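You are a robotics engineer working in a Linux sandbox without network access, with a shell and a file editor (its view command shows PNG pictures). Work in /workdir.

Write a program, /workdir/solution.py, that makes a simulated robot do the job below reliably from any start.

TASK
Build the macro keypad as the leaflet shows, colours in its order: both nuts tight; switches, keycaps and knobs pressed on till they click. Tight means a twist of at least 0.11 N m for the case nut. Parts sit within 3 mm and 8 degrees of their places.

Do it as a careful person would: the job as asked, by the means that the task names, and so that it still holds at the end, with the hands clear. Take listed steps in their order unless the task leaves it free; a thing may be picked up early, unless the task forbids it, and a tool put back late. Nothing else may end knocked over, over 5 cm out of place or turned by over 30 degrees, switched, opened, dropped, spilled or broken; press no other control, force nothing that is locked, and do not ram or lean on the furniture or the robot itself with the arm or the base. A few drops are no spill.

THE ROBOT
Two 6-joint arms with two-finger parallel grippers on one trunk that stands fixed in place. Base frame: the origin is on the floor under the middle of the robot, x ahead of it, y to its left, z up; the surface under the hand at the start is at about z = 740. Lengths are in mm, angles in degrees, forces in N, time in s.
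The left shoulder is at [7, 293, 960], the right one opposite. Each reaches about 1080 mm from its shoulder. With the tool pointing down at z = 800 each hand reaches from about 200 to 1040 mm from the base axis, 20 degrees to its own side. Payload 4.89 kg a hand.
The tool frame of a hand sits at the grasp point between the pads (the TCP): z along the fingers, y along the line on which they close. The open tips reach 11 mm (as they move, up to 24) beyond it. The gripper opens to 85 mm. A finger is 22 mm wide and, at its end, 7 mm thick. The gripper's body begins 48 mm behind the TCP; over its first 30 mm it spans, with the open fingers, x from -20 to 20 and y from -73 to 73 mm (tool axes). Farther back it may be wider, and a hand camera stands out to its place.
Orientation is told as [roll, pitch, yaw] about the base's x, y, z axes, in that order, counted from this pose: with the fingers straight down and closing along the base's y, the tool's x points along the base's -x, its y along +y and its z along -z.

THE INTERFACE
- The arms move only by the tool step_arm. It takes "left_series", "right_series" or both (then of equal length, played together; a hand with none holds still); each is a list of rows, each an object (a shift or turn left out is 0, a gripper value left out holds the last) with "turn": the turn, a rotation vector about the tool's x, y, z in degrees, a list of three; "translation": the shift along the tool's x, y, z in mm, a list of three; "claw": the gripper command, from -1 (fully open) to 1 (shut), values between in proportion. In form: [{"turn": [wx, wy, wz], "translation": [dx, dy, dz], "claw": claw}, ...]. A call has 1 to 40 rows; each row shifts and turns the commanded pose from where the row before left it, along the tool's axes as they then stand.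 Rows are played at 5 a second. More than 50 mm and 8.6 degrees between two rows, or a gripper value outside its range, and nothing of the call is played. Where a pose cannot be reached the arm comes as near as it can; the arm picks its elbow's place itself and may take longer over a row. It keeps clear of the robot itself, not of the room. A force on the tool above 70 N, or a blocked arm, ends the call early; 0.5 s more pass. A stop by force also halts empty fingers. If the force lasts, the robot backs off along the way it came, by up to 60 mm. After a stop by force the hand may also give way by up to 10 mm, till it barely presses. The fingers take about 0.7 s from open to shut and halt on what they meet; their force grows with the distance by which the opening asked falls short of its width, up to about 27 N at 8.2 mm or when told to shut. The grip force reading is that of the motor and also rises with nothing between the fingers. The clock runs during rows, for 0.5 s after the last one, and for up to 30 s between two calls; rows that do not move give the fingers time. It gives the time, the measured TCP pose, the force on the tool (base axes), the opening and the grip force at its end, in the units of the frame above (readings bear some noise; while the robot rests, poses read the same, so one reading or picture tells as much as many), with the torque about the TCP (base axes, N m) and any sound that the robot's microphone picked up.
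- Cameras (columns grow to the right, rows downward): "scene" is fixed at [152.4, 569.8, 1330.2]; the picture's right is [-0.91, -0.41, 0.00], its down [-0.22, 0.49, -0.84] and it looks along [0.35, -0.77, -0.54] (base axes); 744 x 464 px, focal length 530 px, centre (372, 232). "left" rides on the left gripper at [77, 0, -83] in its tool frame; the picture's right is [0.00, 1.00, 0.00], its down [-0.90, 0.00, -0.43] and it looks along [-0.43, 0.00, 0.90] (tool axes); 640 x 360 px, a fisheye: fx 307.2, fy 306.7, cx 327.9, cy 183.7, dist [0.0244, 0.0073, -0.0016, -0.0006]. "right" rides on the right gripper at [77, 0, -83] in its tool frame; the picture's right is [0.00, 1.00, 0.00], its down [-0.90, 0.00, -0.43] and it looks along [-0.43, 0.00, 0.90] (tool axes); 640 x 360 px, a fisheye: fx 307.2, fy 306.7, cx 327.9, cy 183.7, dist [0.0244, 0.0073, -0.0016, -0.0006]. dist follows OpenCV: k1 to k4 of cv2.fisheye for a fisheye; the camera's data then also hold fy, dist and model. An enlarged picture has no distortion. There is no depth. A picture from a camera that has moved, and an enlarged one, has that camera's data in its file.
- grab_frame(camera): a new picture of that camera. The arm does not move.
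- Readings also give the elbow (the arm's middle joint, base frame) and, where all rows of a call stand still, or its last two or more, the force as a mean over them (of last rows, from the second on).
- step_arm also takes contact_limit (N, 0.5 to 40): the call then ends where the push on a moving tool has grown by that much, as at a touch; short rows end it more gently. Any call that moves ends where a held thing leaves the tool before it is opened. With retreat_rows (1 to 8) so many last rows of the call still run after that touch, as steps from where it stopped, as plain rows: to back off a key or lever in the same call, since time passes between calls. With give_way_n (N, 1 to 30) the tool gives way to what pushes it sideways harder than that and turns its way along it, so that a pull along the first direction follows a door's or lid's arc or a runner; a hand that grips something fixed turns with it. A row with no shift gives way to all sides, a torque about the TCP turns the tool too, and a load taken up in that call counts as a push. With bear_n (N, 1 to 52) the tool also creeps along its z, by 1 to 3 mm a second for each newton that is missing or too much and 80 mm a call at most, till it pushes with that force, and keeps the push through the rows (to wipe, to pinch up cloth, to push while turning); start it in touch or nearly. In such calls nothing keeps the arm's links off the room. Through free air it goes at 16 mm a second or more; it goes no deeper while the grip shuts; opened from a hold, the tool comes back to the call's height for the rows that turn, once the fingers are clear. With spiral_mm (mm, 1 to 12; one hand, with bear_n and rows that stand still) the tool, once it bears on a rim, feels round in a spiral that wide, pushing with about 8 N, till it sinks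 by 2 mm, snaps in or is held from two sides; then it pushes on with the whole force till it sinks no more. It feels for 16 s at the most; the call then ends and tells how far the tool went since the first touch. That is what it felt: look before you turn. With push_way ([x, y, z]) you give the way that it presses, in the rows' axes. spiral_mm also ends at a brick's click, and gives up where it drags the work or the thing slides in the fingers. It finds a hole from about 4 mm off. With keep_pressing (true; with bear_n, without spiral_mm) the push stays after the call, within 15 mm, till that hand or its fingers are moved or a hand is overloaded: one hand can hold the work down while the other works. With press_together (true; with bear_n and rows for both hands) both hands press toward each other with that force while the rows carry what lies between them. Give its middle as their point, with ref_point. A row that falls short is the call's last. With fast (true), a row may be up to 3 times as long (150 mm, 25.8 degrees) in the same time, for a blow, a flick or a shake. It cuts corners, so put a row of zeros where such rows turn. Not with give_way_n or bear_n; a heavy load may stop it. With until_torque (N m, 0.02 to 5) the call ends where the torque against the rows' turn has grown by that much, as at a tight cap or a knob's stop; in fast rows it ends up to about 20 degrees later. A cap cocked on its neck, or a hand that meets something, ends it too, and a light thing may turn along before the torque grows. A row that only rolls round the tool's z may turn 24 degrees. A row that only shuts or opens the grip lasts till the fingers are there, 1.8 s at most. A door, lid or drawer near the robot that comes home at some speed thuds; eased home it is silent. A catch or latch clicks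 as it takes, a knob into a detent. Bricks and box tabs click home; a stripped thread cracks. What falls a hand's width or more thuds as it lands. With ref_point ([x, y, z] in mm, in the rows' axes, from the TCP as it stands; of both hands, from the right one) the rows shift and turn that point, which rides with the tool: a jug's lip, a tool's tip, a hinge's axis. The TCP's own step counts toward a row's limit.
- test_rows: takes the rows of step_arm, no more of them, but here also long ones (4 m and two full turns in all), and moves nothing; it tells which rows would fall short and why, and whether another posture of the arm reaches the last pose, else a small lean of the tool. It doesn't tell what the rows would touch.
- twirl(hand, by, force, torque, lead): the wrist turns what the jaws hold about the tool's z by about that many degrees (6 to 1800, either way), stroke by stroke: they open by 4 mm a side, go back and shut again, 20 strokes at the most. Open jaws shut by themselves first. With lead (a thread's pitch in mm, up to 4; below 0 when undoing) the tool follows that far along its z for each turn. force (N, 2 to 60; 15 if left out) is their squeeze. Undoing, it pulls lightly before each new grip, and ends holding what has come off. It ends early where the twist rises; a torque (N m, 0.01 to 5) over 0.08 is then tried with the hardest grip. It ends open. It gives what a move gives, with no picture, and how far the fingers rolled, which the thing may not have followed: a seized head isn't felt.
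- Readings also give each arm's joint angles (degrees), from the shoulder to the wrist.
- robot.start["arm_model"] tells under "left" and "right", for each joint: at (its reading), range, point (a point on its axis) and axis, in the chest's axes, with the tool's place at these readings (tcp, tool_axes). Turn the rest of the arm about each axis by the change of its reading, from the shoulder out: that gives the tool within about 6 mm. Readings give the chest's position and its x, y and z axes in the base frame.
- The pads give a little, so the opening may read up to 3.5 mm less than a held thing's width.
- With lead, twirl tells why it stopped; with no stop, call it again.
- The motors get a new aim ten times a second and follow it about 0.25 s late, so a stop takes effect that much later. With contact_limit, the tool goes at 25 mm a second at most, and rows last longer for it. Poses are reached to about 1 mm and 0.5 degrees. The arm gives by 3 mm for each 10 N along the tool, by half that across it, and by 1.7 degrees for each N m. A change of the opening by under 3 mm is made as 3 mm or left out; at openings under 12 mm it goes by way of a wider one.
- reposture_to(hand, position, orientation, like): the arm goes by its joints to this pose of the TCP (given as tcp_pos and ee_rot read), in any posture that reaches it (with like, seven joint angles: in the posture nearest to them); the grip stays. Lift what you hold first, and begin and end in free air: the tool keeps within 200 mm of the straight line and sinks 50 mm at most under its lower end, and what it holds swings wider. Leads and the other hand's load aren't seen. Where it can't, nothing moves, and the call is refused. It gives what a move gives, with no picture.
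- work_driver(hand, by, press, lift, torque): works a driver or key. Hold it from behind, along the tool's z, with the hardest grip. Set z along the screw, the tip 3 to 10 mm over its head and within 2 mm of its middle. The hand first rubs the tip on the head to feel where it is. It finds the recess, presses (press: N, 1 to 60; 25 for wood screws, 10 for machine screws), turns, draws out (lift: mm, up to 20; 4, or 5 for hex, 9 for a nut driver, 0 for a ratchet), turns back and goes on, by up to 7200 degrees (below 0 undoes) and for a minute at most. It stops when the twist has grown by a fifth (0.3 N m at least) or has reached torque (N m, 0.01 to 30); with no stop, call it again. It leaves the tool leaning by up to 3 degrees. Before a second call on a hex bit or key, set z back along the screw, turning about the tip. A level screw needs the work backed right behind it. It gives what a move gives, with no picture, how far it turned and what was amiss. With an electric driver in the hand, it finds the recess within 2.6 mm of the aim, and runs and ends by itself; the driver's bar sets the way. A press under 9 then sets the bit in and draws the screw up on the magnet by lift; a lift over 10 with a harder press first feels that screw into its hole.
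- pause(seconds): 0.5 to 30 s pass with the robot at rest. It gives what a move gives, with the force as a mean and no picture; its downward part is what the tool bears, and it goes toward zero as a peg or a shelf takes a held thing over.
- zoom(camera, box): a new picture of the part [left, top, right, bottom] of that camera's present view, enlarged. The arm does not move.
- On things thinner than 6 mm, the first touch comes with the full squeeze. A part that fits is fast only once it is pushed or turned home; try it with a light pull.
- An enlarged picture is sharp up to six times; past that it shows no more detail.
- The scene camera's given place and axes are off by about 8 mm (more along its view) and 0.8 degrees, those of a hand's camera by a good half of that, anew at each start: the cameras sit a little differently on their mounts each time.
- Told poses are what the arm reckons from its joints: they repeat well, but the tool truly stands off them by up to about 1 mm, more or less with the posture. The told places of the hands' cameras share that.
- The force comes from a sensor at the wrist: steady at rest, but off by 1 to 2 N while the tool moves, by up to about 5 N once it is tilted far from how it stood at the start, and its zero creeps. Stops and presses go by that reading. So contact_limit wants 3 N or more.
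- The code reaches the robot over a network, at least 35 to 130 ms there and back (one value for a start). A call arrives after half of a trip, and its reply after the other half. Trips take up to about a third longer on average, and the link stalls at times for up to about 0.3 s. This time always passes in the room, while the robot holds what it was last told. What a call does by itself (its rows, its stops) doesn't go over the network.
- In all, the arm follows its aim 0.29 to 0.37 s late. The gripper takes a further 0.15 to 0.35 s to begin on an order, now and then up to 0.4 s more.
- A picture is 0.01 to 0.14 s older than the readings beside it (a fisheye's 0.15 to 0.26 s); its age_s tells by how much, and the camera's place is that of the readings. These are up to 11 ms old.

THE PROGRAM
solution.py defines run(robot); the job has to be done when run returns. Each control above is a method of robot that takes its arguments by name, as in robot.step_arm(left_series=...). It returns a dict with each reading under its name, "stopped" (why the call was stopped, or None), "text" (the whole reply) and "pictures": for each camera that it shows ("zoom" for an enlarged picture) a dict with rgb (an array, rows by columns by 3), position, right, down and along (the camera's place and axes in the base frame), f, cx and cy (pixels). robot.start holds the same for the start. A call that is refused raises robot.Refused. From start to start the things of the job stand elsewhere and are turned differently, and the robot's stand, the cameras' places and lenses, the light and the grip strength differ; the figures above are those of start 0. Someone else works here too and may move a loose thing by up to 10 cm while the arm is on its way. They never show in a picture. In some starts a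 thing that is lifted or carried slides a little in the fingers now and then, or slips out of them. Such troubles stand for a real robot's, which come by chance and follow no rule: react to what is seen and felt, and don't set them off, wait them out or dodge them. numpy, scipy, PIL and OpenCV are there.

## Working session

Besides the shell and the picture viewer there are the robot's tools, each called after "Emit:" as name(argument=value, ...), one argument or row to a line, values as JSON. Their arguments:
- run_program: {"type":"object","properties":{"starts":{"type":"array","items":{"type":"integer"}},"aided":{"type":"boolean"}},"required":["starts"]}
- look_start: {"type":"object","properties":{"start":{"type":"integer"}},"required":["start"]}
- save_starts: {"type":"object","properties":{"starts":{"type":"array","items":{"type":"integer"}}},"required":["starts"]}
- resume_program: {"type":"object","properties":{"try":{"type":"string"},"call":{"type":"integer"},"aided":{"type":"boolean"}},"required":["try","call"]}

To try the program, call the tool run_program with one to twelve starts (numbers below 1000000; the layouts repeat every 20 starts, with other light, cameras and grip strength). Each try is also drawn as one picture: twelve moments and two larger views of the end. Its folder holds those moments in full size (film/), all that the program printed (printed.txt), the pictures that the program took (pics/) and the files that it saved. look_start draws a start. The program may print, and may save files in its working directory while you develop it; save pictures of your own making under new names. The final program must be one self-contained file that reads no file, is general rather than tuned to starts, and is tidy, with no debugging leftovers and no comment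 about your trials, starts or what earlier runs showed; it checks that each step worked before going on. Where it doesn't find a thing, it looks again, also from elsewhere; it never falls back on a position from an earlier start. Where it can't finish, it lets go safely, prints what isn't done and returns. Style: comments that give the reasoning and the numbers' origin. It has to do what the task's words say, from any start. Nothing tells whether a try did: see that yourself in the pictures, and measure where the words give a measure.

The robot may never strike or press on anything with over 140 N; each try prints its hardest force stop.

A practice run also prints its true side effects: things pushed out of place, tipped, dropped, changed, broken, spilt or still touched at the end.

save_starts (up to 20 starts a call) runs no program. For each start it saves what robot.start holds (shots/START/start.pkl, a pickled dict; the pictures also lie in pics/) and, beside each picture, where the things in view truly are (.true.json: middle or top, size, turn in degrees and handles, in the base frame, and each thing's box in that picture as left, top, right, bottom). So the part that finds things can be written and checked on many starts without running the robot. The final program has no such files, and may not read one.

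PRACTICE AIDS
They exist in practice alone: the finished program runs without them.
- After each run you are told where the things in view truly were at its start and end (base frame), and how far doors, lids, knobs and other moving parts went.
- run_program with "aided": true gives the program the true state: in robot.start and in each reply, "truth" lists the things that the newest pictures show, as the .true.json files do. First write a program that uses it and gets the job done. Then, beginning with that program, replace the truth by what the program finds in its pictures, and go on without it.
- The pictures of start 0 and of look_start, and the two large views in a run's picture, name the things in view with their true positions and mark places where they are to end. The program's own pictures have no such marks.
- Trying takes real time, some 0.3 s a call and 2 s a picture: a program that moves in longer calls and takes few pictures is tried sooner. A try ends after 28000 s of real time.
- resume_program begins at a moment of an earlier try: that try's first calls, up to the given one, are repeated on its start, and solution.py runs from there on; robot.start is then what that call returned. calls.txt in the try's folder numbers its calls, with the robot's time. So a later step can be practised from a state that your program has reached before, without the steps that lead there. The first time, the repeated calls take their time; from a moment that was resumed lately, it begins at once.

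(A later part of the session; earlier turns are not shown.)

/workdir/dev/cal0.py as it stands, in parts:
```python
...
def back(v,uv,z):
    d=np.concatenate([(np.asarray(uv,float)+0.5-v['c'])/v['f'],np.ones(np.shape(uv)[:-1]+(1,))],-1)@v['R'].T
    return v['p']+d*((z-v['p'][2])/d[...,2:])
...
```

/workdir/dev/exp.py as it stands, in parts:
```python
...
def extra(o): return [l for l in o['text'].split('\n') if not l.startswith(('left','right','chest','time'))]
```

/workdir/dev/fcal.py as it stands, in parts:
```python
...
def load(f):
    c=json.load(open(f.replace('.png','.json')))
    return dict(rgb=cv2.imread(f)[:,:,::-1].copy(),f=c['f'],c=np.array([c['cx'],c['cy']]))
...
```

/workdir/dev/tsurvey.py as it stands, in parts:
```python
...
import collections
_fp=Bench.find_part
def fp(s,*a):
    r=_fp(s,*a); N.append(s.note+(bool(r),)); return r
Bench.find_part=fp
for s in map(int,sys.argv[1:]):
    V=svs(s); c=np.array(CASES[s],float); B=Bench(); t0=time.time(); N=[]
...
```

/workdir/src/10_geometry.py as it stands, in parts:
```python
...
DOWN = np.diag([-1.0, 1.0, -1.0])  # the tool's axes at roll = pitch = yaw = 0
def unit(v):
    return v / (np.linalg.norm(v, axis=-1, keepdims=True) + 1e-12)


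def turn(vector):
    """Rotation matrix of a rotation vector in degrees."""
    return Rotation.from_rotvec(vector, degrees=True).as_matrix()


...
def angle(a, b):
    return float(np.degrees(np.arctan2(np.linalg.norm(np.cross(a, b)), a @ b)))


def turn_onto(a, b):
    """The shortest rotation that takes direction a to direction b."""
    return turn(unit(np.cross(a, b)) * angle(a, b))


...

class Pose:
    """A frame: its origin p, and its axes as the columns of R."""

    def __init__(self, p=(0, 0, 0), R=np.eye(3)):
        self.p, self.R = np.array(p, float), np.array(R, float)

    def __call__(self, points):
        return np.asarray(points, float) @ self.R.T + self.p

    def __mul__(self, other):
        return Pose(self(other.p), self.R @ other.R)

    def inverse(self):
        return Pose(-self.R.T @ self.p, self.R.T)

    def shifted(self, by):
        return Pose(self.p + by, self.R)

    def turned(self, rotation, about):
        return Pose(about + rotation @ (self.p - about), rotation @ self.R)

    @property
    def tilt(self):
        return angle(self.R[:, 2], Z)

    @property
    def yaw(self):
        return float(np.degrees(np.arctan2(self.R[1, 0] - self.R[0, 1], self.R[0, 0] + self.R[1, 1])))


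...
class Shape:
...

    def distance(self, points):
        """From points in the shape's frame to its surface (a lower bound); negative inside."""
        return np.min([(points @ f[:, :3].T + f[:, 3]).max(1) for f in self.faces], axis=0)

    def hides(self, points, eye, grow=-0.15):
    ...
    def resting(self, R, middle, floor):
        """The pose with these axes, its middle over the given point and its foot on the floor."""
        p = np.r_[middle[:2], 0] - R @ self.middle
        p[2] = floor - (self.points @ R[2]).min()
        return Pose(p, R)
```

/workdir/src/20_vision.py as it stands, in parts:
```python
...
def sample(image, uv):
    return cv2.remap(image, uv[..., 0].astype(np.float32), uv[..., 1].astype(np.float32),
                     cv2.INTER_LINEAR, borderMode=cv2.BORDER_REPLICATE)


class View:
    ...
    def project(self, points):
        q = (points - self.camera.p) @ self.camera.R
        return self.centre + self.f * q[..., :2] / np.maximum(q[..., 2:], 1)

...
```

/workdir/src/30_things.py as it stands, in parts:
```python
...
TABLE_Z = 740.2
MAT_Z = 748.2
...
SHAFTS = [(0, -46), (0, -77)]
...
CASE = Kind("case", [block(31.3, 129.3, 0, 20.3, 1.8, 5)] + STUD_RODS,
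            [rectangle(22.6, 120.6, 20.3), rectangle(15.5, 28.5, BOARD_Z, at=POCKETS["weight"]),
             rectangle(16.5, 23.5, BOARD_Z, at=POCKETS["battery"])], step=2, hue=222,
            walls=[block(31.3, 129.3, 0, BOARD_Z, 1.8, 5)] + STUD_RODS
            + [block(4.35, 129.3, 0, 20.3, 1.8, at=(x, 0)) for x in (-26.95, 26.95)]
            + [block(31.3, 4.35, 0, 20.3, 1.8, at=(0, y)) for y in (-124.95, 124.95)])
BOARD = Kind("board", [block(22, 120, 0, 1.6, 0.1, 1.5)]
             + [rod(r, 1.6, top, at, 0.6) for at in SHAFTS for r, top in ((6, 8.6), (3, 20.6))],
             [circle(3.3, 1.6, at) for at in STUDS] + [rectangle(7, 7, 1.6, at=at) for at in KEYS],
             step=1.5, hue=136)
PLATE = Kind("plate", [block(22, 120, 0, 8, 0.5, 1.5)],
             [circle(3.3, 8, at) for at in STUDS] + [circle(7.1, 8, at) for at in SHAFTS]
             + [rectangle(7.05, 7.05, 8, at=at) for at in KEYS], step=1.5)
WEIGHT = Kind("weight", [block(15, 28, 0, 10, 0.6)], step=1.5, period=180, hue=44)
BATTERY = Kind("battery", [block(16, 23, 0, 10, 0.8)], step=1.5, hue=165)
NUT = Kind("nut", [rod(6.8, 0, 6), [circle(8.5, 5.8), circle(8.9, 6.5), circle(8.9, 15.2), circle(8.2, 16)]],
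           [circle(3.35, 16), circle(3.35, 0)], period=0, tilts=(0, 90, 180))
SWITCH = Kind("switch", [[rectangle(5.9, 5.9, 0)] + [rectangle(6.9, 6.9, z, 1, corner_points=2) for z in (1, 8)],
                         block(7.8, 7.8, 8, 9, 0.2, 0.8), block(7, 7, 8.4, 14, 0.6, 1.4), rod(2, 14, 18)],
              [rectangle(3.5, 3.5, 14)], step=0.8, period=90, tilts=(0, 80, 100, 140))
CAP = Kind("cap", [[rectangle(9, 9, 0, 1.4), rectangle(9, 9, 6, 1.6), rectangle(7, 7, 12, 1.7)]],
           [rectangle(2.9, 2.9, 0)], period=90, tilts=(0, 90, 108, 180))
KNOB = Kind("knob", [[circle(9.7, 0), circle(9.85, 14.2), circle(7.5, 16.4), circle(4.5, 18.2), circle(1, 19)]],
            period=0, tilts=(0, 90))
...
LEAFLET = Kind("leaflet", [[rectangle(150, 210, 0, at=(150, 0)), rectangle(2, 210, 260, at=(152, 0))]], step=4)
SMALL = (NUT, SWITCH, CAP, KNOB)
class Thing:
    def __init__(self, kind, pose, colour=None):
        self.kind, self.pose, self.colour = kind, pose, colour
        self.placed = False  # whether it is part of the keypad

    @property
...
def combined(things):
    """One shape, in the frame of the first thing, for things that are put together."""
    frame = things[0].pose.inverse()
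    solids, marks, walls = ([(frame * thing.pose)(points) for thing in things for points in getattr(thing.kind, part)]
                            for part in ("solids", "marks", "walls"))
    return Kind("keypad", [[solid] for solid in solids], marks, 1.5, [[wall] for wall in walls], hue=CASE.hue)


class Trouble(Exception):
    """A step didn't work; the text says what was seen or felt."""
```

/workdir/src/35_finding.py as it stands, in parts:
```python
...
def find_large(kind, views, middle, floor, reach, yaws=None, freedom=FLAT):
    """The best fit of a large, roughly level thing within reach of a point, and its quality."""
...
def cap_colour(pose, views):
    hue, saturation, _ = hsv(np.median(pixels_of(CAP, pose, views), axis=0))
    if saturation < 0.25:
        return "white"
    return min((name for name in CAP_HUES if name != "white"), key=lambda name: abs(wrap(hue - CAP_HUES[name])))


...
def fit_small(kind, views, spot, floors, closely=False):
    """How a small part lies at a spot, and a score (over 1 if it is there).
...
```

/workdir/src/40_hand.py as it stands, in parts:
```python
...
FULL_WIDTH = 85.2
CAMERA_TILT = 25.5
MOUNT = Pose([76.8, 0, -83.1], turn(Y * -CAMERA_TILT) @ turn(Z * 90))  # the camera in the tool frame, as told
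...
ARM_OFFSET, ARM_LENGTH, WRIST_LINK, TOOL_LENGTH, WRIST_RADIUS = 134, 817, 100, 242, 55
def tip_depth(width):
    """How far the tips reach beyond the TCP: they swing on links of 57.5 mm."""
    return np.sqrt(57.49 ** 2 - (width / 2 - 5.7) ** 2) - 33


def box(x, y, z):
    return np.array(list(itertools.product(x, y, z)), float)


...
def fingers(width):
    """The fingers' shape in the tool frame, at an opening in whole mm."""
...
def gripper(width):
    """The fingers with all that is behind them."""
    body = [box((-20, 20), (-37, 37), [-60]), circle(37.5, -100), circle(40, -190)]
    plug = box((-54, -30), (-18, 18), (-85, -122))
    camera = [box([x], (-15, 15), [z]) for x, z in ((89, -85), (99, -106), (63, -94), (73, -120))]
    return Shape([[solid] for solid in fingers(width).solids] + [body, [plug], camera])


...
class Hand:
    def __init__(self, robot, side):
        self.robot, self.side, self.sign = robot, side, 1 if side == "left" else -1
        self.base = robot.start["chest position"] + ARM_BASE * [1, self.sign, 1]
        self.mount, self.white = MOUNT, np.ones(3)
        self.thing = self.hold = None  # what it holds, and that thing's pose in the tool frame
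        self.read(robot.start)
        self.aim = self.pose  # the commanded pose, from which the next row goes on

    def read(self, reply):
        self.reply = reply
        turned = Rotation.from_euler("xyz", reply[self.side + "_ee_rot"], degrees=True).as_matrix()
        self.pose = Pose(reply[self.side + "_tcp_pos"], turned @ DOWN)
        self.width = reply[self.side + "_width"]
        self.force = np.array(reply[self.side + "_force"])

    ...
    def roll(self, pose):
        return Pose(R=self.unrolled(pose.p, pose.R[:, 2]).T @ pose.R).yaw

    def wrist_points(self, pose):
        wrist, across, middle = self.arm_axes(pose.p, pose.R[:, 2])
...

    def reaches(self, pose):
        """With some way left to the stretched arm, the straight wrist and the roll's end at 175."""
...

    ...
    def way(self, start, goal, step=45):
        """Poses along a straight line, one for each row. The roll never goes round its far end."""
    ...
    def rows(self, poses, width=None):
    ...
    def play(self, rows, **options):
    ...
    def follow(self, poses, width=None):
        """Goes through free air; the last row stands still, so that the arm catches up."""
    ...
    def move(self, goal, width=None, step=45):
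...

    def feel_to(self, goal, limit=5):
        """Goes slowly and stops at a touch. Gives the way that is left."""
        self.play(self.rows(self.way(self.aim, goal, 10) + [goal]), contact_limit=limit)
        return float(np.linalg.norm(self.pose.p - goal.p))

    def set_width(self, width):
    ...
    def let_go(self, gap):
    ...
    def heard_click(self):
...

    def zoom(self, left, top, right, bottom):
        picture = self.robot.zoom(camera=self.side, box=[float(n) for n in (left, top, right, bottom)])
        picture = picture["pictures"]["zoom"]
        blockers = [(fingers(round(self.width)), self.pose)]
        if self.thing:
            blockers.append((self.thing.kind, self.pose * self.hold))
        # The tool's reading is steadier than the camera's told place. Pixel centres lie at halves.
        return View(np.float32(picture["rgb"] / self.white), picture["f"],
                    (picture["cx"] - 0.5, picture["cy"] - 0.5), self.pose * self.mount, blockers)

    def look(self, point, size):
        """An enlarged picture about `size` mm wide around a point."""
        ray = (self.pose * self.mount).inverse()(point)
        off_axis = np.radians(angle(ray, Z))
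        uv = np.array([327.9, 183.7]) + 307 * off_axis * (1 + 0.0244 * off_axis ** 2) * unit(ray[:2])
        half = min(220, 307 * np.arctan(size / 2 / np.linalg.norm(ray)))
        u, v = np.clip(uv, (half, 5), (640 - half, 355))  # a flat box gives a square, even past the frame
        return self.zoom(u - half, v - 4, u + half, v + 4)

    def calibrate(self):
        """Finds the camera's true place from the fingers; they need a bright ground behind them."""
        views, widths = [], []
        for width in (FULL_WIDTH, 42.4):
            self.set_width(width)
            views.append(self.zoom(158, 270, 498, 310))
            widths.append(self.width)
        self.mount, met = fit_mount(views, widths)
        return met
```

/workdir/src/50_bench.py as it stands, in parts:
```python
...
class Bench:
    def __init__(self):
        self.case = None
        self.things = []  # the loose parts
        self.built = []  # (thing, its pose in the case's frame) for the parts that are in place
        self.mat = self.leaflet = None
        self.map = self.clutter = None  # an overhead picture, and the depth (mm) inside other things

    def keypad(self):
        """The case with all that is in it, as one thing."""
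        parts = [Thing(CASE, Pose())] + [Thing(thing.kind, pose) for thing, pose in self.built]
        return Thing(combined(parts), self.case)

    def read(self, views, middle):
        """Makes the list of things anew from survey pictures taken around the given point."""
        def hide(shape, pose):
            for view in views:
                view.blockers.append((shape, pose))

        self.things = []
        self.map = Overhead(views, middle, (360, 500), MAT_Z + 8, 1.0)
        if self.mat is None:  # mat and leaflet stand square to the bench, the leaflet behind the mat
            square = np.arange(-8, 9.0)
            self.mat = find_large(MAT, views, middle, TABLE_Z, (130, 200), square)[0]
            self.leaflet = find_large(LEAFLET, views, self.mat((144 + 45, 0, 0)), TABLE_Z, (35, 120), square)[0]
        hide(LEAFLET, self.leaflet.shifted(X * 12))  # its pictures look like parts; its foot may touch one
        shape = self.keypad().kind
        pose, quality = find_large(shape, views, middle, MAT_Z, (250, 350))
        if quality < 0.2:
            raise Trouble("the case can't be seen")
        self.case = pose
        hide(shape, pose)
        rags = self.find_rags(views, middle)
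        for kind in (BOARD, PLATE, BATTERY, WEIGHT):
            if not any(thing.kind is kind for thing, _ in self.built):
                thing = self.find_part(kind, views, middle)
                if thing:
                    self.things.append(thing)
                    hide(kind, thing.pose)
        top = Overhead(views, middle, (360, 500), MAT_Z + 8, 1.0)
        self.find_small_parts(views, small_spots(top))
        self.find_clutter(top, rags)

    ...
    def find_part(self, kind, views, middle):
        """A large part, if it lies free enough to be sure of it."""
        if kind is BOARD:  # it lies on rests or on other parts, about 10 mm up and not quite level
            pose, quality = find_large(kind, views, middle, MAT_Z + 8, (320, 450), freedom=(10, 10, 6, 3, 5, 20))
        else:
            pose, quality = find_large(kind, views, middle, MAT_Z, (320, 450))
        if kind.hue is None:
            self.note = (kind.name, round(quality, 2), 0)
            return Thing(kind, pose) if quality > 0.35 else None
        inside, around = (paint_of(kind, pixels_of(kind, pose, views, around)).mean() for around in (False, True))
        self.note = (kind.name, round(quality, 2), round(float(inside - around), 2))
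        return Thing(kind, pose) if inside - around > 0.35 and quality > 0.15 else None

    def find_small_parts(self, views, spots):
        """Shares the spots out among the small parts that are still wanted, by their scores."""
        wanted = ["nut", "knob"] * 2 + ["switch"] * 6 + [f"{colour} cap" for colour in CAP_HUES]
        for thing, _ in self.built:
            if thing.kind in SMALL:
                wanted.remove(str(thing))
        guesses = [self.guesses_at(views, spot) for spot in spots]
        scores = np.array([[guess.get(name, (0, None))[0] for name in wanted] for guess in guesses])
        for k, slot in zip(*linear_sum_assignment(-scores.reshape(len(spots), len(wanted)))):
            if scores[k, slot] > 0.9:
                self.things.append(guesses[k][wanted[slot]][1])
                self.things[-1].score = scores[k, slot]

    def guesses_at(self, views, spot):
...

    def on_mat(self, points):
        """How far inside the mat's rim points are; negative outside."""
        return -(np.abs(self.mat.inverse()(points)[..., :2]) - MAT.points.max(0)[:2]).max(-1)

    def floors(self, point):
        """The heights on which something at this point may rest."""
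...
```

```bash
cd /workdir; ls runs/017_start3 runs/017_start3/pics | head -40; head -5 runs/017_start3/calls.txt; tail -3 runs/017_start3/calls.txt; du -sh runs/017_start3; python - <<'E'
import json,glob
for s in range(20):
    T={}
    for f in glob.glob(f'shots/{s}/pics/*.true.json'):
        for t in json.load(open(f))['things']: T[(t['name'],tuple(t['centre']))]=t
    if s==5:
        for t in T.values(): print({k:v for k,v in t.items() if k!='box'})
E
```

```text
runs/017_start3:
calls.txt
film
film.png
fit00_cap.png
fit01_hand.png
fit02_plate.png
fit03_capin.png
fit04_cap.png
fit05_hand.png
fit06_plate.png
fit07_capin.png
fit08_cap.png
fit09_hand.png
fit10_plate.png
fit11_capin.png
fit12_knob.png
fit13_hand.png
fit14_knobin.png
fit15_knob.png
fit16_hand.png
fit17_knobin.png
pics
printed.txt
solution.py
views.pkl

runs/017_start3/pics:
251_zoom.json
251_zoom.png
255_zoom.json
255_zoom.png
260_zoom.json
260_zoom.png
263_zoom.json
263_zoom.png
270_zoom.json
270_zoom.png
273_zoom.json
273_zoom.png
1 1.9 s step_arm
2 3.8 s step_arm
3 5.0 s step_arm
4 5.0 s zoom
5 7.0 s step_arm
304 553.9 s zoom
305 555.5 s step_arm
306 555.6 s zoom
54M	runs/017_start3
{'name': 'brass weight', 'centre': [764.0, 277.0, 753.0], 'size': [56.0, 30.0, 10.0], 'yaw': -154.0, 'tilt': 0, 'foot_top_z': [748.0, 758.0]}
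{'name': 'battery pack', 'centre': [760.0, 393.0, 750.0], 'size': [46.0, 32.0, 10.0], 'yaw': 91.0, 'tilt': 15, 'foot_top_z': [740.0, 761.0]}
{'name': 'circuit board', 'centre': [735.0, 164.0, 768.0], 'size': [240.0, 44.0, 21.0], 'yaw': -83.0, 'tilt': 2, 'foot_top_z': [756.0, 781.0]}
{'name': 'switch plate', 'centre': [780.0, 81.0, 752.0], 'size': [240.0, 44.0, 8.0], 'yaw': -86.0, 'tilt': 0, 'foot_top_z': [748.0, 756.0]}
{'name': 'case nut', 'centre': [675.0, -131.0, 756.0], 'size': [18.0, 17.0, 16.0], 'yaw': 152.0, 'tilt': 0, 'foot_top_z': [748.0, 764.0]}
{'name': 'case nut', 'centre': [724.0, -256.0, 756.0], 'size': [18.0, 17.0, 16.0], 'yaw': 85.0, 'tilt': 0, 'foot_top_z': [748.0, 764.0]}
{'name': 'keypad switch', 'centre': [536.0, 379.0, 757.0], 'size': [16.0, 16.0, 18.0], 'yaw': -7.0, 'tilt': 0, 'foot_top_z': [748.0, 766.0]}
{'name': 'keypad switch', 'centre': [621.0, 231.0, 757.0], 'size': [16.0, 16.0, 18.0], 'yaw': 174.0, 'tilt': 0, 'foot_top_z': [748.0, 766.0]}
{'name': 'keypad switch', 'centre': [611.0, 332.0, 757.0], 'size': [16.0, 16.0, 18.0], 'yaw': -120.0, 'tilt': 0, 'foot_top_z': [748.0, 766.0]}
{'name': 'keypad switch', 'centre': [491.0, 325.0, 749.0], 'size': [16.0, 16.0, 18.0], 'yaw': 50.0, 'tilt': 0, 'foot_top_z': [740.0, 758.0]}
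{'name': 'keypad switch', 'centre': [425.0, 171.0, 749.0], 'size': [16.0, 16.0, 18.0], 'yaw': 29.0, 'tilt': 0, 'foot_top_z': [740.0, 758.0]}
{'name': 'keypad switch', 'centre': [499.0, 148.0, 748.0], 'size': [16.0, 16.0, 18.0], 'yaw': -152.0, 'tilt': 79, 'foot_top_z': [738.0, 757.0]}
{'name': 'red blank keycap', 'centre': [596.0, -229.0, 754.0], 'size': [18.0, 18.0, 12.0], 'yaw': 169.0, 'tilt': 0, 'foot_top_z': [748.0, 760.0]}
{'name': 'orange blank keycap', 'centre': [536.0, -211.0, 754.0], 'size': [18.0, 18.0, 12.0], 'yaw': 4.0, 'tilt': 0, 'foot_top_z': [748.0, 760.0]}
{'name': 'yellow blank keycap', 'centre': [626.0, -147.0, 754.0], 'size': [18.0, 18.0, 12.0], 'yaw': -103.0, 'tilt': 0, 'foot_top_z': [748.0, 760.0]}
{'name': 'green blank keycap', 'centre': [507.0, -261.0, 746.0], 'size': [18.0, 18.0, 12.0], 'yaw': -85.0, 'tilt': 0, 'foot_top_z': [740.0, 752.0]}
```

View /workdir/start0/pics/000_scene.png

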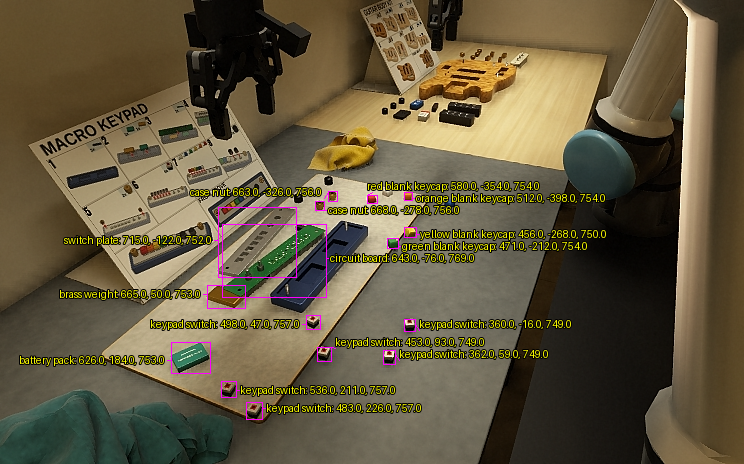

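```bash
cd /workdir
python - <<'E'
import re
def sub(p,a,b):
    s=open(p).read(); assert s.count(a)==1,(p,a,s.count(a)); open(p,'w').write(s.replace(a,b))
sub('src/10_geometry.py','''    def distance(self, points):
        """From points in the shape's frame to its surface (a lower bound); negative inside."""
        return np.min([(points @ f[:, :3].T + f[:, 3]).max(1) for f in self.faces], axis=0)
''','''    def distance(self, pose, points, limit):
        """From the nearest of the points to the surface, up to a limit; negative inside."""
        points = pose.inverse()(points[np.linalg.norm(points - pose(self.middle), axis=1) < self.radius + abs(limit)])
        for wall, f in zip(self.walls, self.faces) if len(points) else ():
            near = points[((points > wall.min(0) - limit) & (points < wall.max(0) + limit)).all(1)]
            limit = (near @ f[:, :3].T + f[:, 3]).max(1).min(initial=limit)
        return limit
''')
sub('src/10_geometry.py','''class Pose:''','''def cheapest(options, extra):
    """Of (cost, option) pairs the cheapest, once extra(option) is added to each, and its cost."""
    best, least = None, np.inf
    for cost, option in sorted(options, key=lambda pair: pair[0]):
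        if cost >= least:
            break
        cost += extra(option)
        if cost < least:
            best, least = option, cost
    return best, least


class Pose:''')
sub('src/10_geometry.py','''    def turned(self''','''    def back(self, by):
        """Drawn back along its own z."""
        return self.shifted(-by * self.R[:, 2])

    def turned(self''')
sub('src/30_things.py','''        self.placed = False  # whether it is part of the keypad
''','')
sub('src/40_hand.py','''    def zoom(self, left, top, right, bottom):
        picture = self.robot.zoom(camera=self.side, box=[float(n) for n in (left, top, right, bottom)])
        picture = picture["pictures"]["zoom"]
''','''    def zoom(self, u, v, half):
        """Enlarges a square of the camera's frame, as near to a pixel as the frame allows."""
        u, v = np.clip((u, v), half, (640 - half, 360 - half)).tolist()
        picture = self.robot.zoom(camera=self.side, box=[u - half, v - half, u + half, v + half])["pictures"]["zoom"]
''')
sub('src/40_hand.py','''        half = min(220, 307 * np.arctan(size / 2 / np.linalg.norm(ray)))
        u, v = np.clip(uv, (half, 5), (640 - half, 355))  # a flat box gives a square, even past the frame
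        return self.zoom(u - half, v - 4, u + half, v + 4)
''','''        return self.zoom(*uv, min(179, round(307 * np.arctan(size / 2 / np.linalg.norm(ray)))))
''')
sub('src/40_hand.py','self.zoom(158, 270, 498, 310)','self.zoom(328, 290, 160)')
sub('src/40_hand.py','''        self.thing = self.hold = None  # what it holds, and that thing's pose in the tool frame
''','''        self.thing = self.hold = None  # what it holds, and that thing's pose in the tool frame
        self.grip_width = 0
''')
sub('src/40_hand.py','''    def feel_to(self, goal, limit=5):
        """Goes slowly and stops at a touch. Gives the way that is left."""
        self.play(self.rows(self.way(self.aim, goal, 10) + [goal]), contact_limit=limit)
        return float(np.linalg.norm(self.pose.p - goal.p))
''','''    def feel_to(self, goal, step):
        """Goes slowly along the tool and stops at a touch. Gives the way that is left."""
        self.play(self.rows(self.way(self.aim, goal, step) + [goal]), contact_limit=4)
        return float(self.pose.inverse()(goal.p)[2])

    def press(self, force):
        """Pushes along the tool for a second; tells whether something clicked."""
        self.play([{}] * 5, bear_n=force)
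        return self.heard_click()
''')
s=open('src/50_bench.py').read()
a=s.index('    def __init__'); b=s.index('    def read(')
s=s[:a]+'''    def __init__(self):
        self.keypad = Thing(CASE, Pose())  # the case with all that is in it, as one thing
        self.built = []  # the parts that are in place, with their poses in the case's frame
        self.things = []  # the loose parts
        self.mat = self.leaflet = None
        self.map = self.clutter = None  # an overhead picture, and the depth (mm) inside other things

    def build_in(self, thing, seat):
        self.built.append(Thing(thing.kind, seat, thing.colour))
        self.keypad.kind = combined([Thing(CASE, Pose())] + self.built)

    # Reading the survey

'''+s[b:]
s=s.replace('''        shape = self.keypad().kind
        pose, quality = find_large(shape, views, middle, MAT_Z, (250, 350))''','''        pose, quality = find_large(self.keypad.kind, views, middle, MAT_Z, (250, 350))''')
s=s.replace('''        self.case = pose
        hide(shape, pose)''','''        self.keypad.pose = pose
        hide(self.keypad.kind, pose)''')
s=s.replace("for thing, _ in self.built","for thing in self.built")
s=s.replace("            self.note = (kind.name, round(quality, 2), 0)\n","").replace("        self.note = (kind.name, round(quality, 2), round(float(inside - around), 2))\n","").replace("                self.things[-1].score = scores[k, slot]\n","")
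s=s.replace("    def on_mat(","    # Room\n\n    def on_mat(")
s=s.rstrip()+'''

    def room(self, points, limit, without=None):
        """How near points come to anything rigid, up to a limit. The floor counts only if touched."""
        if points[:, 2].min() < TABLE_Z + 1:
            return -1.0
        limit = (-self.on_mat(points[points[:, 2] < MAT_Z + 1])).min(initial=limit)
        for thing in [self.keypad, Thing(LEAFLET, self.leaflet)] + self.things:
            if thing is not without:
                limit = thing.kind.distance(thing.pose, points, limit)
        return limit

    def clutter_depth(self, points):
        """How far points reach into the clutter, taken as heaps as steep as a crumpled rag."""
        inside = sample(self.clutter, self.map.project(points)[:, None])[:, 0]
        heap = np.minimum(np.minimum(3 * (inside + 2), 11 + 0.8 * inside), 150)
        return float(np.minimum(inside + 2, TABLE_Z + heap - points[:, 2]).max())

    def lying_on(self, thing):
        """The loose things that cover some of this one."""
        above = np.vstack([thing.pose(thing.kind.cloud) + Z * lift for lift in (4, 8, 14)])
        return [other for other in self.things if other.middle[2] > thing.middle[2] + 3
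                and other.kind.distance(other.pose, above, 2) < 1]

    def free_places(self, kind, R):
        """Poses with these axes in which a part lies flat and free, with the room that is left."""
        # No farther from the mat than the parts were laid out, so that the bench is there.
        for spot in self.mat(box(np.arange(-270, 130, 15), np.arange(-330, 331, 15), [0])):
            floor = self.floors(spot)[0]
            pose = kind.resting(R, spot, floor)
            outline = pose(kind.cloud)
            inside = self.on_mat(outline)
            if (inside.min() > 6 or inside.max() < -10) and self.clutter_depth(outline * [1, 1, 0]) < -8:
                room = self.room(outline + 2 * Z, 25)
                if room > 7:
                    yield pose, room


'''
open('src/50_bench.py','w').write(s)
sub('dev/tsurvey.py','''_fp=Bench.find_part
def fp(s,*a):
    r=_fp(s,*a); N.append(s.note+(bool(r),)); return r
Bench.find_part=fp
''','')
E
cat > src/55_moving.py <<'E'
# ---------------------------------------------------------------------------------------------
# Getting about over the bench, and looking it over.
# ---------------------------------------------------------------------------------------------

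TRAVEL_Z = 850  # the tips, and what they hold, then pass 35 mm over the tallest part
SURVEY_Z = 1050  # from here a picture shows 300 mm of the bench, and a part is 30 pixels wide
HOVER = 45  # this far back from a grasp the camera sees the part past the fingers
WRIST_BALL = (WRIST_RADIUS + 10) * unit(box(*[(-1, 0, 1)] * 3))


class Mover:
    def __init__(self, robot):
        self.robot, self.bench = robot, Bench()
        self.hands = [Hand(robot, "left"), Hand(robot, "right")]

    def skin(self, hand, pose, width):
        """Points on the gripper and the wrist."""
        return np.vstack([pose(gripper(round(width)).cloud)] + [p + WRIST_BALL for p in hand.wrist_points(pose)])

    def raised(self, hand, pose, height):
        """The pose at that height at least, drawn toward the arm's base till it is in reach."""
        pose = pose.shifted(Z * max(0, height - pose.p[2]))
        inward = unit((hand.base - pose.p) * [1, 1, 0])
        return next((pose.shifted(inward * by) for by in range(0, 400, 10) if hand.reaches(pose.shifted(inward * by))),
                    pose)

    def is_free(self, hand, pose, width):
        """Whether hand and load keep a finger's breadth from everything."""
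        points = self.skin(hand, pose, width)
        if hand.thing:
            points = np.vstack([points, (pose * hand.hold)(hand.thing.kind.cloud)])
        return points[:, 2].min() > MAT_Z + 12 and self.bench.room(points, 13) > 12 and self.bench.clutter_depth(points) < 0

    def travel(self, hand, goal, width=None):
        """To a pose in free air: straight if it is near, else up, across as low as is free, and down."""
        self.make_way(hand)
        start, widest = hand.aim, max(hand.width, width or 0)
        near = np.linalg.norm(goal.p - start.p) < 120
        for height in [0] * int(near) + [TRAVEL_Z, 880, 920, 980]:
            first, last = (self.raised(hand, pose, height) for pose in (start, goal))
            if all(self.is_free(hand, pose, widest) for pose in hand.way(first, last, 25)):
                break
        poses = []
        for a, b in ((start, first), (first, last), (last, goal)):
            if np.linalg.norm(a.p - b.p) > 1 or b is last:
                poses += [a] * bool(poses) + hand.way(a, b)  # a still row keeps the corner square
        hand.follow(poses, width)

    def park(self, hand):
        rest = Pose([420, 500 * hand.sign, SURVEY_Z], DOWN)
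        if np.linalg.norm(hand.aim.p - rest.p) > 10:
            self.go_high(hand, rest)

    def go_high(self, hand, goal, width=None):
        """Straight up to over the rags and the leaflet's middle first."""
        if hand.aim.p[2] < 920:
            hand.move(self.raised(hand, hand.aim, 980))
        hand.move(goal, width)

    def make_way(self, hand):
        for other in self.hands:
            if other is not hand:
                self.park(other)

    def station(self, hand, camera):
        """The pose, fingers down, that brings the camera nearest to a point at the survey's height."""
        return self.raised(hand, Pose([camera[0] + MOUNT.p[0], camera[1], SURVEY_Z], DOWN), SURVEY_Z)

    def get_ready(self):
        """Finds the case, and the cameras' colour casts and true places."""
        views = []
        for x in (480, 640, 340):
            for hand in self.hands:
                self.go_high(hand, self.station(hand, (x, 190 * hand.sign - 50)))
                view = hand.zoom(328, 180, 179)
                if len(views) < 2:  # most of what it shows is grey
                    colours = view.rgb[::8, ::8].reshape(-1, 3) + 2
                    hand.white = np.median(colours / colours.mean(1, keepdims=True), axis=0)
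                    view.rgb = np.float32(view.rgb / hand.white)
                views.append(view)
            self.bench.keypad.pose, quality = find_large(CASE, views, np.array([x + 160, -50, 0]), MAT_Z, (260, 400))
            if quality > 0.2:
                break
        else:
            raise Trouble("the case can't be seen")
        for hand in self.hands:
            # Pitched like this, the fingers stand out against the pale mat beside the case.
            for x, y in ((-20, 210), (20, 250), (-60, 170)):
                place = self.bench.keypad.pose.p + [x, y * hand.sign, 0]
                self.go_high(hand, self.raised(hand, Pose(place, turn(Y * CAMERA_TILT) @ DOWN), 930))
                if hand.calibrate() > 0.65:
                    break
            else:
                raise Trouble(f"the {hand.side} camera doesn't show the fingers")

    def survey(self, attempt=0):
        """Looks over the whole bench in three rows; each further attempt from other places."""
        middle = self.bench.keypad.pose.p
        shift = [(0, 0), (45, 35), (-35, -35), (70, -25)][attempt % 4]
        views = []
        for x in (-215, -35, 135):
            for hand in self.hands:
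                camera = middle + np.r_[np.add((x, 195 * hand.sign), shift), 0]
                self.go_high(hand, self.station(hand, camera), FULL_WIDTH)
                views += [hand.look(camera + [75, y, 0], 310) for y in (-105, 105)]
        self.bench.read(views, middle + X * 20)


E
cat > src/60_handling.py <<'E'
# ---------------------------------------------------------------------------------------------
# Handling: choosing a grasp, looking closely, picking up, and setting a part down elsewhere.
# A choice has a cost; one point is about as bad as losing a millimetre of room.
# ---------------------------------------------------------------------------------------------

class Grasp(NamedTuple):
    hand: Hand
    tool: Pose  # in the thing's frame
    width: float
    gap: float = 4  # on each side, before the fingers close


class Fitting(NamedTuple):
    """How a part is held on its way into the keypad, and what it meets there."""
    width: float
    tips: float  # how far above the part's foot the fingertips stay
    places: list  # where the fingers may take it, the best first
    yaws: tuple  # of the closing line, from the part's y
    rim: float  # the height above its seat at which it sticks if it misses
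    stop: float  # the height above its seat at which lowering ends if it has gone in


MIDDLE, ASIDE = [(0, 0)], [(0, 0), (2.5, 0), (-2.5, 0)]  # a finger is wider than the key pitch
FITTINGS = {
    # The pockets leave no room for fingers: these two are half in when the tips reach the tray.
    WEIGHT: Fitting(56, 5.5, MIDDLE, (0,), 10.2, 5.6),
    BATTERY: Fitting(46, 5.5, MIDDLE, (0, 180), 10.2, 5.6),
    # The board fills the tray, so it is held by a shaft, with the pads bearing its long end.
    BOARD: Fitting(6, 11.1, SHAFTS, (0, 180), 4.9, 0.3),
    PLATE: Fitting(44, 4, [(0, y) for y in (0, 30, -30, 60, -60)], (90, -90), 16.2, 0.8),
    NUT: Fitting(17.8, 8, MIDDLE, (0,), 8.2, 6),
    SWITCH: Fitting(14, 9.8, ASIDE, (0,), 8, 1.6),
    CAP: Fitting(18, 1.5, ASIDE, (0,), 3.8, 2.1),
    KNOB: Fitting(19.6, 6, MIDDLE, (0,), 9.7, 1),
}


def likenesses(kind):
    """The turns after which a part is the same again."""
    return [Pose(R=turn(Z * yaw)) for yaw in range(0, 360, kind.period or 15)]


def upright_holds(kind):
    """(cost, tool pose in the part's frame) for the holds in which it can be built in."""
    fitting = FITTINGS[kind]
    return [(0.5 * k, Pose([*place, fitting.tips + tip_depth(fitting.width)], turn(Z * yaw) @ DOWN))
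            for k, place in enumerate(fitting.places) for yaw in fitting.yaws]


def any_holds(thing):
    """(cost, tool pose in the part's frame, width) for all holds on a part, however it lies."""
    kind, down = thing.kind, -thing.pose.R[2]
    closings = [turn(Z * yaw) @ Y for yaw in range(0, 360, 90 if kind.period else 10)] + [Z, -Z]
    for y in closings:
        if abs(y @ down) > (0.72 if kind.period or abs(y[2]) else 0.2):
            continue
        width = np.ptp(kind.points @ y)
        for lean in range(-35, 36, 7):
            z = turn(y * lean) @ unit(down - y * (y @ down))
            R = np.c_[np.cross(y, z), y, z]
            for beyond, aside in itertools.product((4.5, 2.5, 0.5), (0, 3, -3, 6, -6)):
                cost = 0.05 * angle(z, down) + 10 * abs(y @ down) + (4.5 - beyond) + 0.4 * abs(aside) + 5 * abs(y[2])
                if width < 70 and angle(z, down) < 48:
                    yield cost, Pose(kind.middle + R @ [aside, 0, beyond - tip_depth(width)], R), width


def best_slant(kind, tool, width):
    """How far to slant the tool, camera up, so that a part in this hold is set down best.

    Gives a cost with it: most for each further regrasp, and some for what is left to gravity.
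    """
    base = np.ptp(kind.solids[0][np.abs(kind.solids[0][:, 2]) < 0.1, 0]) / 2
    safe = 0.6 * np.degrees(np.arctan(base / kind.middle[2]))  # of the angle at which it would tip over
    options = []
    for slant in range(-28, 65, 4):  # past 64 degrees the gripper's plug meets the bench
        axes = turn(Y * slant) @ DOWN
        part = Pose(R=axes) * tool.inverse()
        spare = (fingers(round(width)).points @ axes[2]).min() - part(kind.points)[:, 2].min()
        if spare > 1.8:
            if part.tilt <= safe:
                options.append((0.2 * part.tilt + 0.03 * abs(slant), slant))
            elif kind in SMALL and 75 < part.tilt < 110:
                options.append((60 + 0.2 * abs(part.tilt - 88) + 0.03 * abs(slant), slant))
    return min(options, default=(np.inf, 0))


class Handler(Mover):
    def __init__(self, robot):
        super().__init__(robot)
        self.misses = []  # tool poses at which a grasp failed

    def risk(self, hand, pose, width):
        """The cost of a tool pose and of the straight way into it; infinite if it can't be had."""
        if not (hand.reaches(pose) and hand.reaches(pose.back(HOVER + 15))):
            return np.inf
        points = self.skin(hand, pose, width)
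        if pose.R[2, 2] > -0.97:
            points = np.vstack([points - pose.R[:, 2] * by for by in (0, 15, 30)])
        room = self.bench.room(points, 6)
        if room < 0.5:
            return np.inf
        repeats = sum(np.linalg.norm(miss.p - pose.p) < 8 and angle(miss.R[:, 2], pose.R[:, 2]) < 10
                      and abs(miss.R[:, 1] @ pose.R[:, 1]) > 0.93 for miss in self.misses)
        across = max(0, -hand.sign * pose.p[1] - 150)  # far on the other side, the other hand does better
        return (12 / room + 0.5 * max(0, self.bench.clutter_depth(points) + 4) + 15 * repeats
                + 0.005 * abs(hand.roll(pose)) + 0.03 * across)

    def grasp_risk(self, thing, grasp):
        pose = thing.pose * grasp.tool
        idle = np.linalg.norm(grasp.hand.aim.p - thing.middle) > np.linalg.norm(self.other(grasp.hand).aim.p - thing.middle)
        return self.risk(grasp.hand, pose, grasp.width + 2 * grasp.gap) + 1.5 * idle

    def other(self, hand):
        return self.hands[hand is self.hands[0]]

    def plan_seat(self, kind, grasp, seat):
        """Of the like poses at a seat (in the case's frame), the one with most room, and its cost."""
        def risk(place):
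            lifted = place.shifted(Z * FITTINGS[kind].stop * (kind not in SMALL))
            tool = self.bench.keypad.pose * lifted * grasp.tool
            return sum(self.risk(grasp.hand, tool, grasp.width + extra) for extra in (0, 6)) / 2
        return cheapest([(0, seat * like) for like in likenesses(kind)], risk)

    def plan_direct(self, thing, seat):
        """The best grasp that takes a part straight to its seat (or None), and its cost."""
        if thing.pose.tilt > (3 if thing.kind in SMALL else 25) or self.bench.lying_on(thing):
            return None, np.inf
        width, options = FITTINGS[thing.kind].width, []
        for hand, (cost, tool) in itertools.product(self.hands, upright_holds(thing.kind)):
            cost += self.plan_seat(thing.kind, Grasp(hand, tool, width), seat)[1]
            options += [(cost, Grasp(hand, like * tool, width, gap)) for like in likenesses(thing.kind) for gap in (4, 2)]
        return cheapest(options, lambda grasp: self.grasp_risk(thing, grasp))

    def plan_relay(self, thing):
        """The best grasp for setting a part down elsewhere, upright if it can be (or None)."""
        kind = thing.kind
        holds = [] if kind in (BOARD, PLATE) else list(any_holds(thing))
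        if thing.pose.tilt < 25:
            holds += [(cost, like * tool, FITTINGS[kind].width)
                      for cost, tool in upright_holds(kind) for like in likenesses(kind)]
        options = []
        for cost, tool, width in holds:
            if (thing.pose * tool)(fingers(round(width)).points)[:, 2].min() > TABLE_Z + 1:
                cost += best_slant(kind, tool, width)[0]
                options += [(cost, Grasp(hand, tool, width, gap)) for hand in self.hands for gap in (4, 2)]
        return cheapest(options, lambda grasp: self.grasp_risk(thing, grasp))[0]

    def plan_setting_down(self, thing, grasp, near):
        """A tool pose that sets the part down at a free place near a point, where both hands reach."""
        kind, hand = thing.kind, grasp.hand
        slant = best_slant(kind, grasp.tool, grasp.width)[1]
        axes = [turn(Z * yaw + 0) @ turn(Y * slant) @ DOWN @ grasp.tool.R.T for yaw in range(0, 360, 30)]
        options = []
        if kind in SMALL:  # the room around it doesn't depend on its turn
            places = [(kind.resting(R, pose(kind.middle), pose.p[2]), room)
                      for pose, room in self.bench.free_places(kind, np.eye(3)) for R in axes]
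        else:
            places = [place for R in axes[::3] for place in self.bench.free_places(kind, R)]
        for pose, room in places:
            middle = pose(kind.middle)
            far = max(np.linalg.norm((middle - each.base)[:2]) for each in self.hands) > 860
            options.append((0.02 * np.linalg.norm(middle - near) + 150 / room + 10 * far, pose * grasp.tool))
        tool = cheapest(options, lambda tool: self.risk(hand, tool, grasp.width + 12))[0]
        if tool is None:
            raise Trouble(f"there is no free place for the {thing}")
        return tool

    # Looking closely

    def views_of(self, hand, kind, pose, size=None):
        ends = (-65, 65) if kind.radius > 100 else (0,)
        return [hand.look(pose(kind.middle + Y * y), size or min(170, 2 * kind.radius + 45)) for y in ends]

    def approach(self, thing, grasp):
        """Looks at a part from above and then from before the grasp, and fits its pose anew."""
        hand, width = grasp.hand, grasp.width + 2 * grasp.gap
        hover = (thing.pose * grasp.tool).back(HOVER)
        level = turn_onto(hover.R[:, 2], -Z) @ hover.R
        spot = thing.pose(grasp.tool.p * [1, 1, 0])
        stands = [(cost + 0.05 * (z - TRAVEL_Z), Pose(np.r_[spot[:2], z] + level @ offset, level))
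                  for cost, offset in ((0, (-55, 0, 0)), (2, (-20, 65, 0)), (2, (-20, -65, 0)))
                  for z in (TRAVEL_Z, 890, 940)]
        above = cheapest(stands, lambda pose: 0 if hand.reaches(pose) and self.is_free(hand, pose, width) else np.inf)[0]
        views = []
        for pose in (above or self.raised(hand, hover, 940), hover):
            self.travel(hand, pose, width)
            views += self.views_of(hand, thing.kind, thing.pose)
        for view in views:
            view.blockers += [(other.kind, other.pose) for other in self.bench.things
                              if other is not thing and other.kind not in SMALL]
        self.measure(thing, views)

    def measure(self, thing, views):
        kind = thing.kind
        if kind in SMALL:
            pose, score = fit_small(kind, views, thing.middle, self.bench.floors(thing.middle), closely=True)
            there = score > 1 and (kind is not CAP or cap_colour(pose, views) == thing.colour)
        else:
            pose, quality = fit_large(kind, thing.pose, views, self.bench.floors(thing.middle))
            there = quality > 0.25
        if not there:
            raise Trouble(f"the {thing} isn't where it was")
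        thing.pose = pose

    # Picking up and setting down

    def pick(self, thing, grasp):
        hand, goal = grasp.hand, thing.pose * grasp.tool
        self.travel(hand, goal.back(HOVER), grasp.width + 2 * grasp.gap)
        self.misses.append(goal)  # until it has worked
        if hand.feel_to(goal, 5) > 1.5:
            raise Trouble(f"the fingers touched something on their way to the {thing}")
        hand.set_width(0)
        if not -3.5 < hand.width - grasp.width < 2.5:  # the pads give by up to 3.5 mm
            raise Trouble(f"the fingers closed to {hand.width:.0f} mm at the {thing}")
        self.misses.pop()
        self.bench.things.remove(thing)
        hand.thing, hand.grip_width = thing, hand.width
        # The fingers centre the part between them.
        hand.hold = grasp.tool.inverse().shifted(X * (goal.inverse() * hand.pose).p[0] * -1 + Z * -(goal.inverse() * hand.pose).p[2])
        hand.move(hand.aim.shifted(Z * HOVER), step=20)

    def set_down(self, hand, tool):
        thing = hand.thing
        self.travel(hand, tool.shifted(Z * HOVER))
        hand.move(tool.shifted(Z * 10), step=20)
        hand.feel_to(tool.shifted(-Z * 0.3), 2)
        thing.pose = hand.pose * hand.hold
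        hand.let_go(6)
        self.bench.things.append(thing)
        hand.move(hand.aim.back(HOVER), step=20)
        if thing.pose.tilt < 45:  # it falls onto its foot
            R = turn_onto(thing.pose.R[:, 2], Z) @ thing.pose.R
            thing.pose = thing.kind.resting(R, thing.middle, self.bench.floors(thing.middle)[0])


E
```

```text
(no output)
```

```bash
cd /workdir; export OMP_NUM_THREADS=1; python - <<'E'
import pickle,cv2,numpy as np
V=pickle.load(open('runs/012_start3/views.pkl','rb'))
a=V[21]['rgb'][:,:,::-1]
b=cv2.imread('data/sv3/00.png')
cv2.imwrite('/tmp/m.png',np.hstack([a,b]))
E
```

```text
(no output)
```

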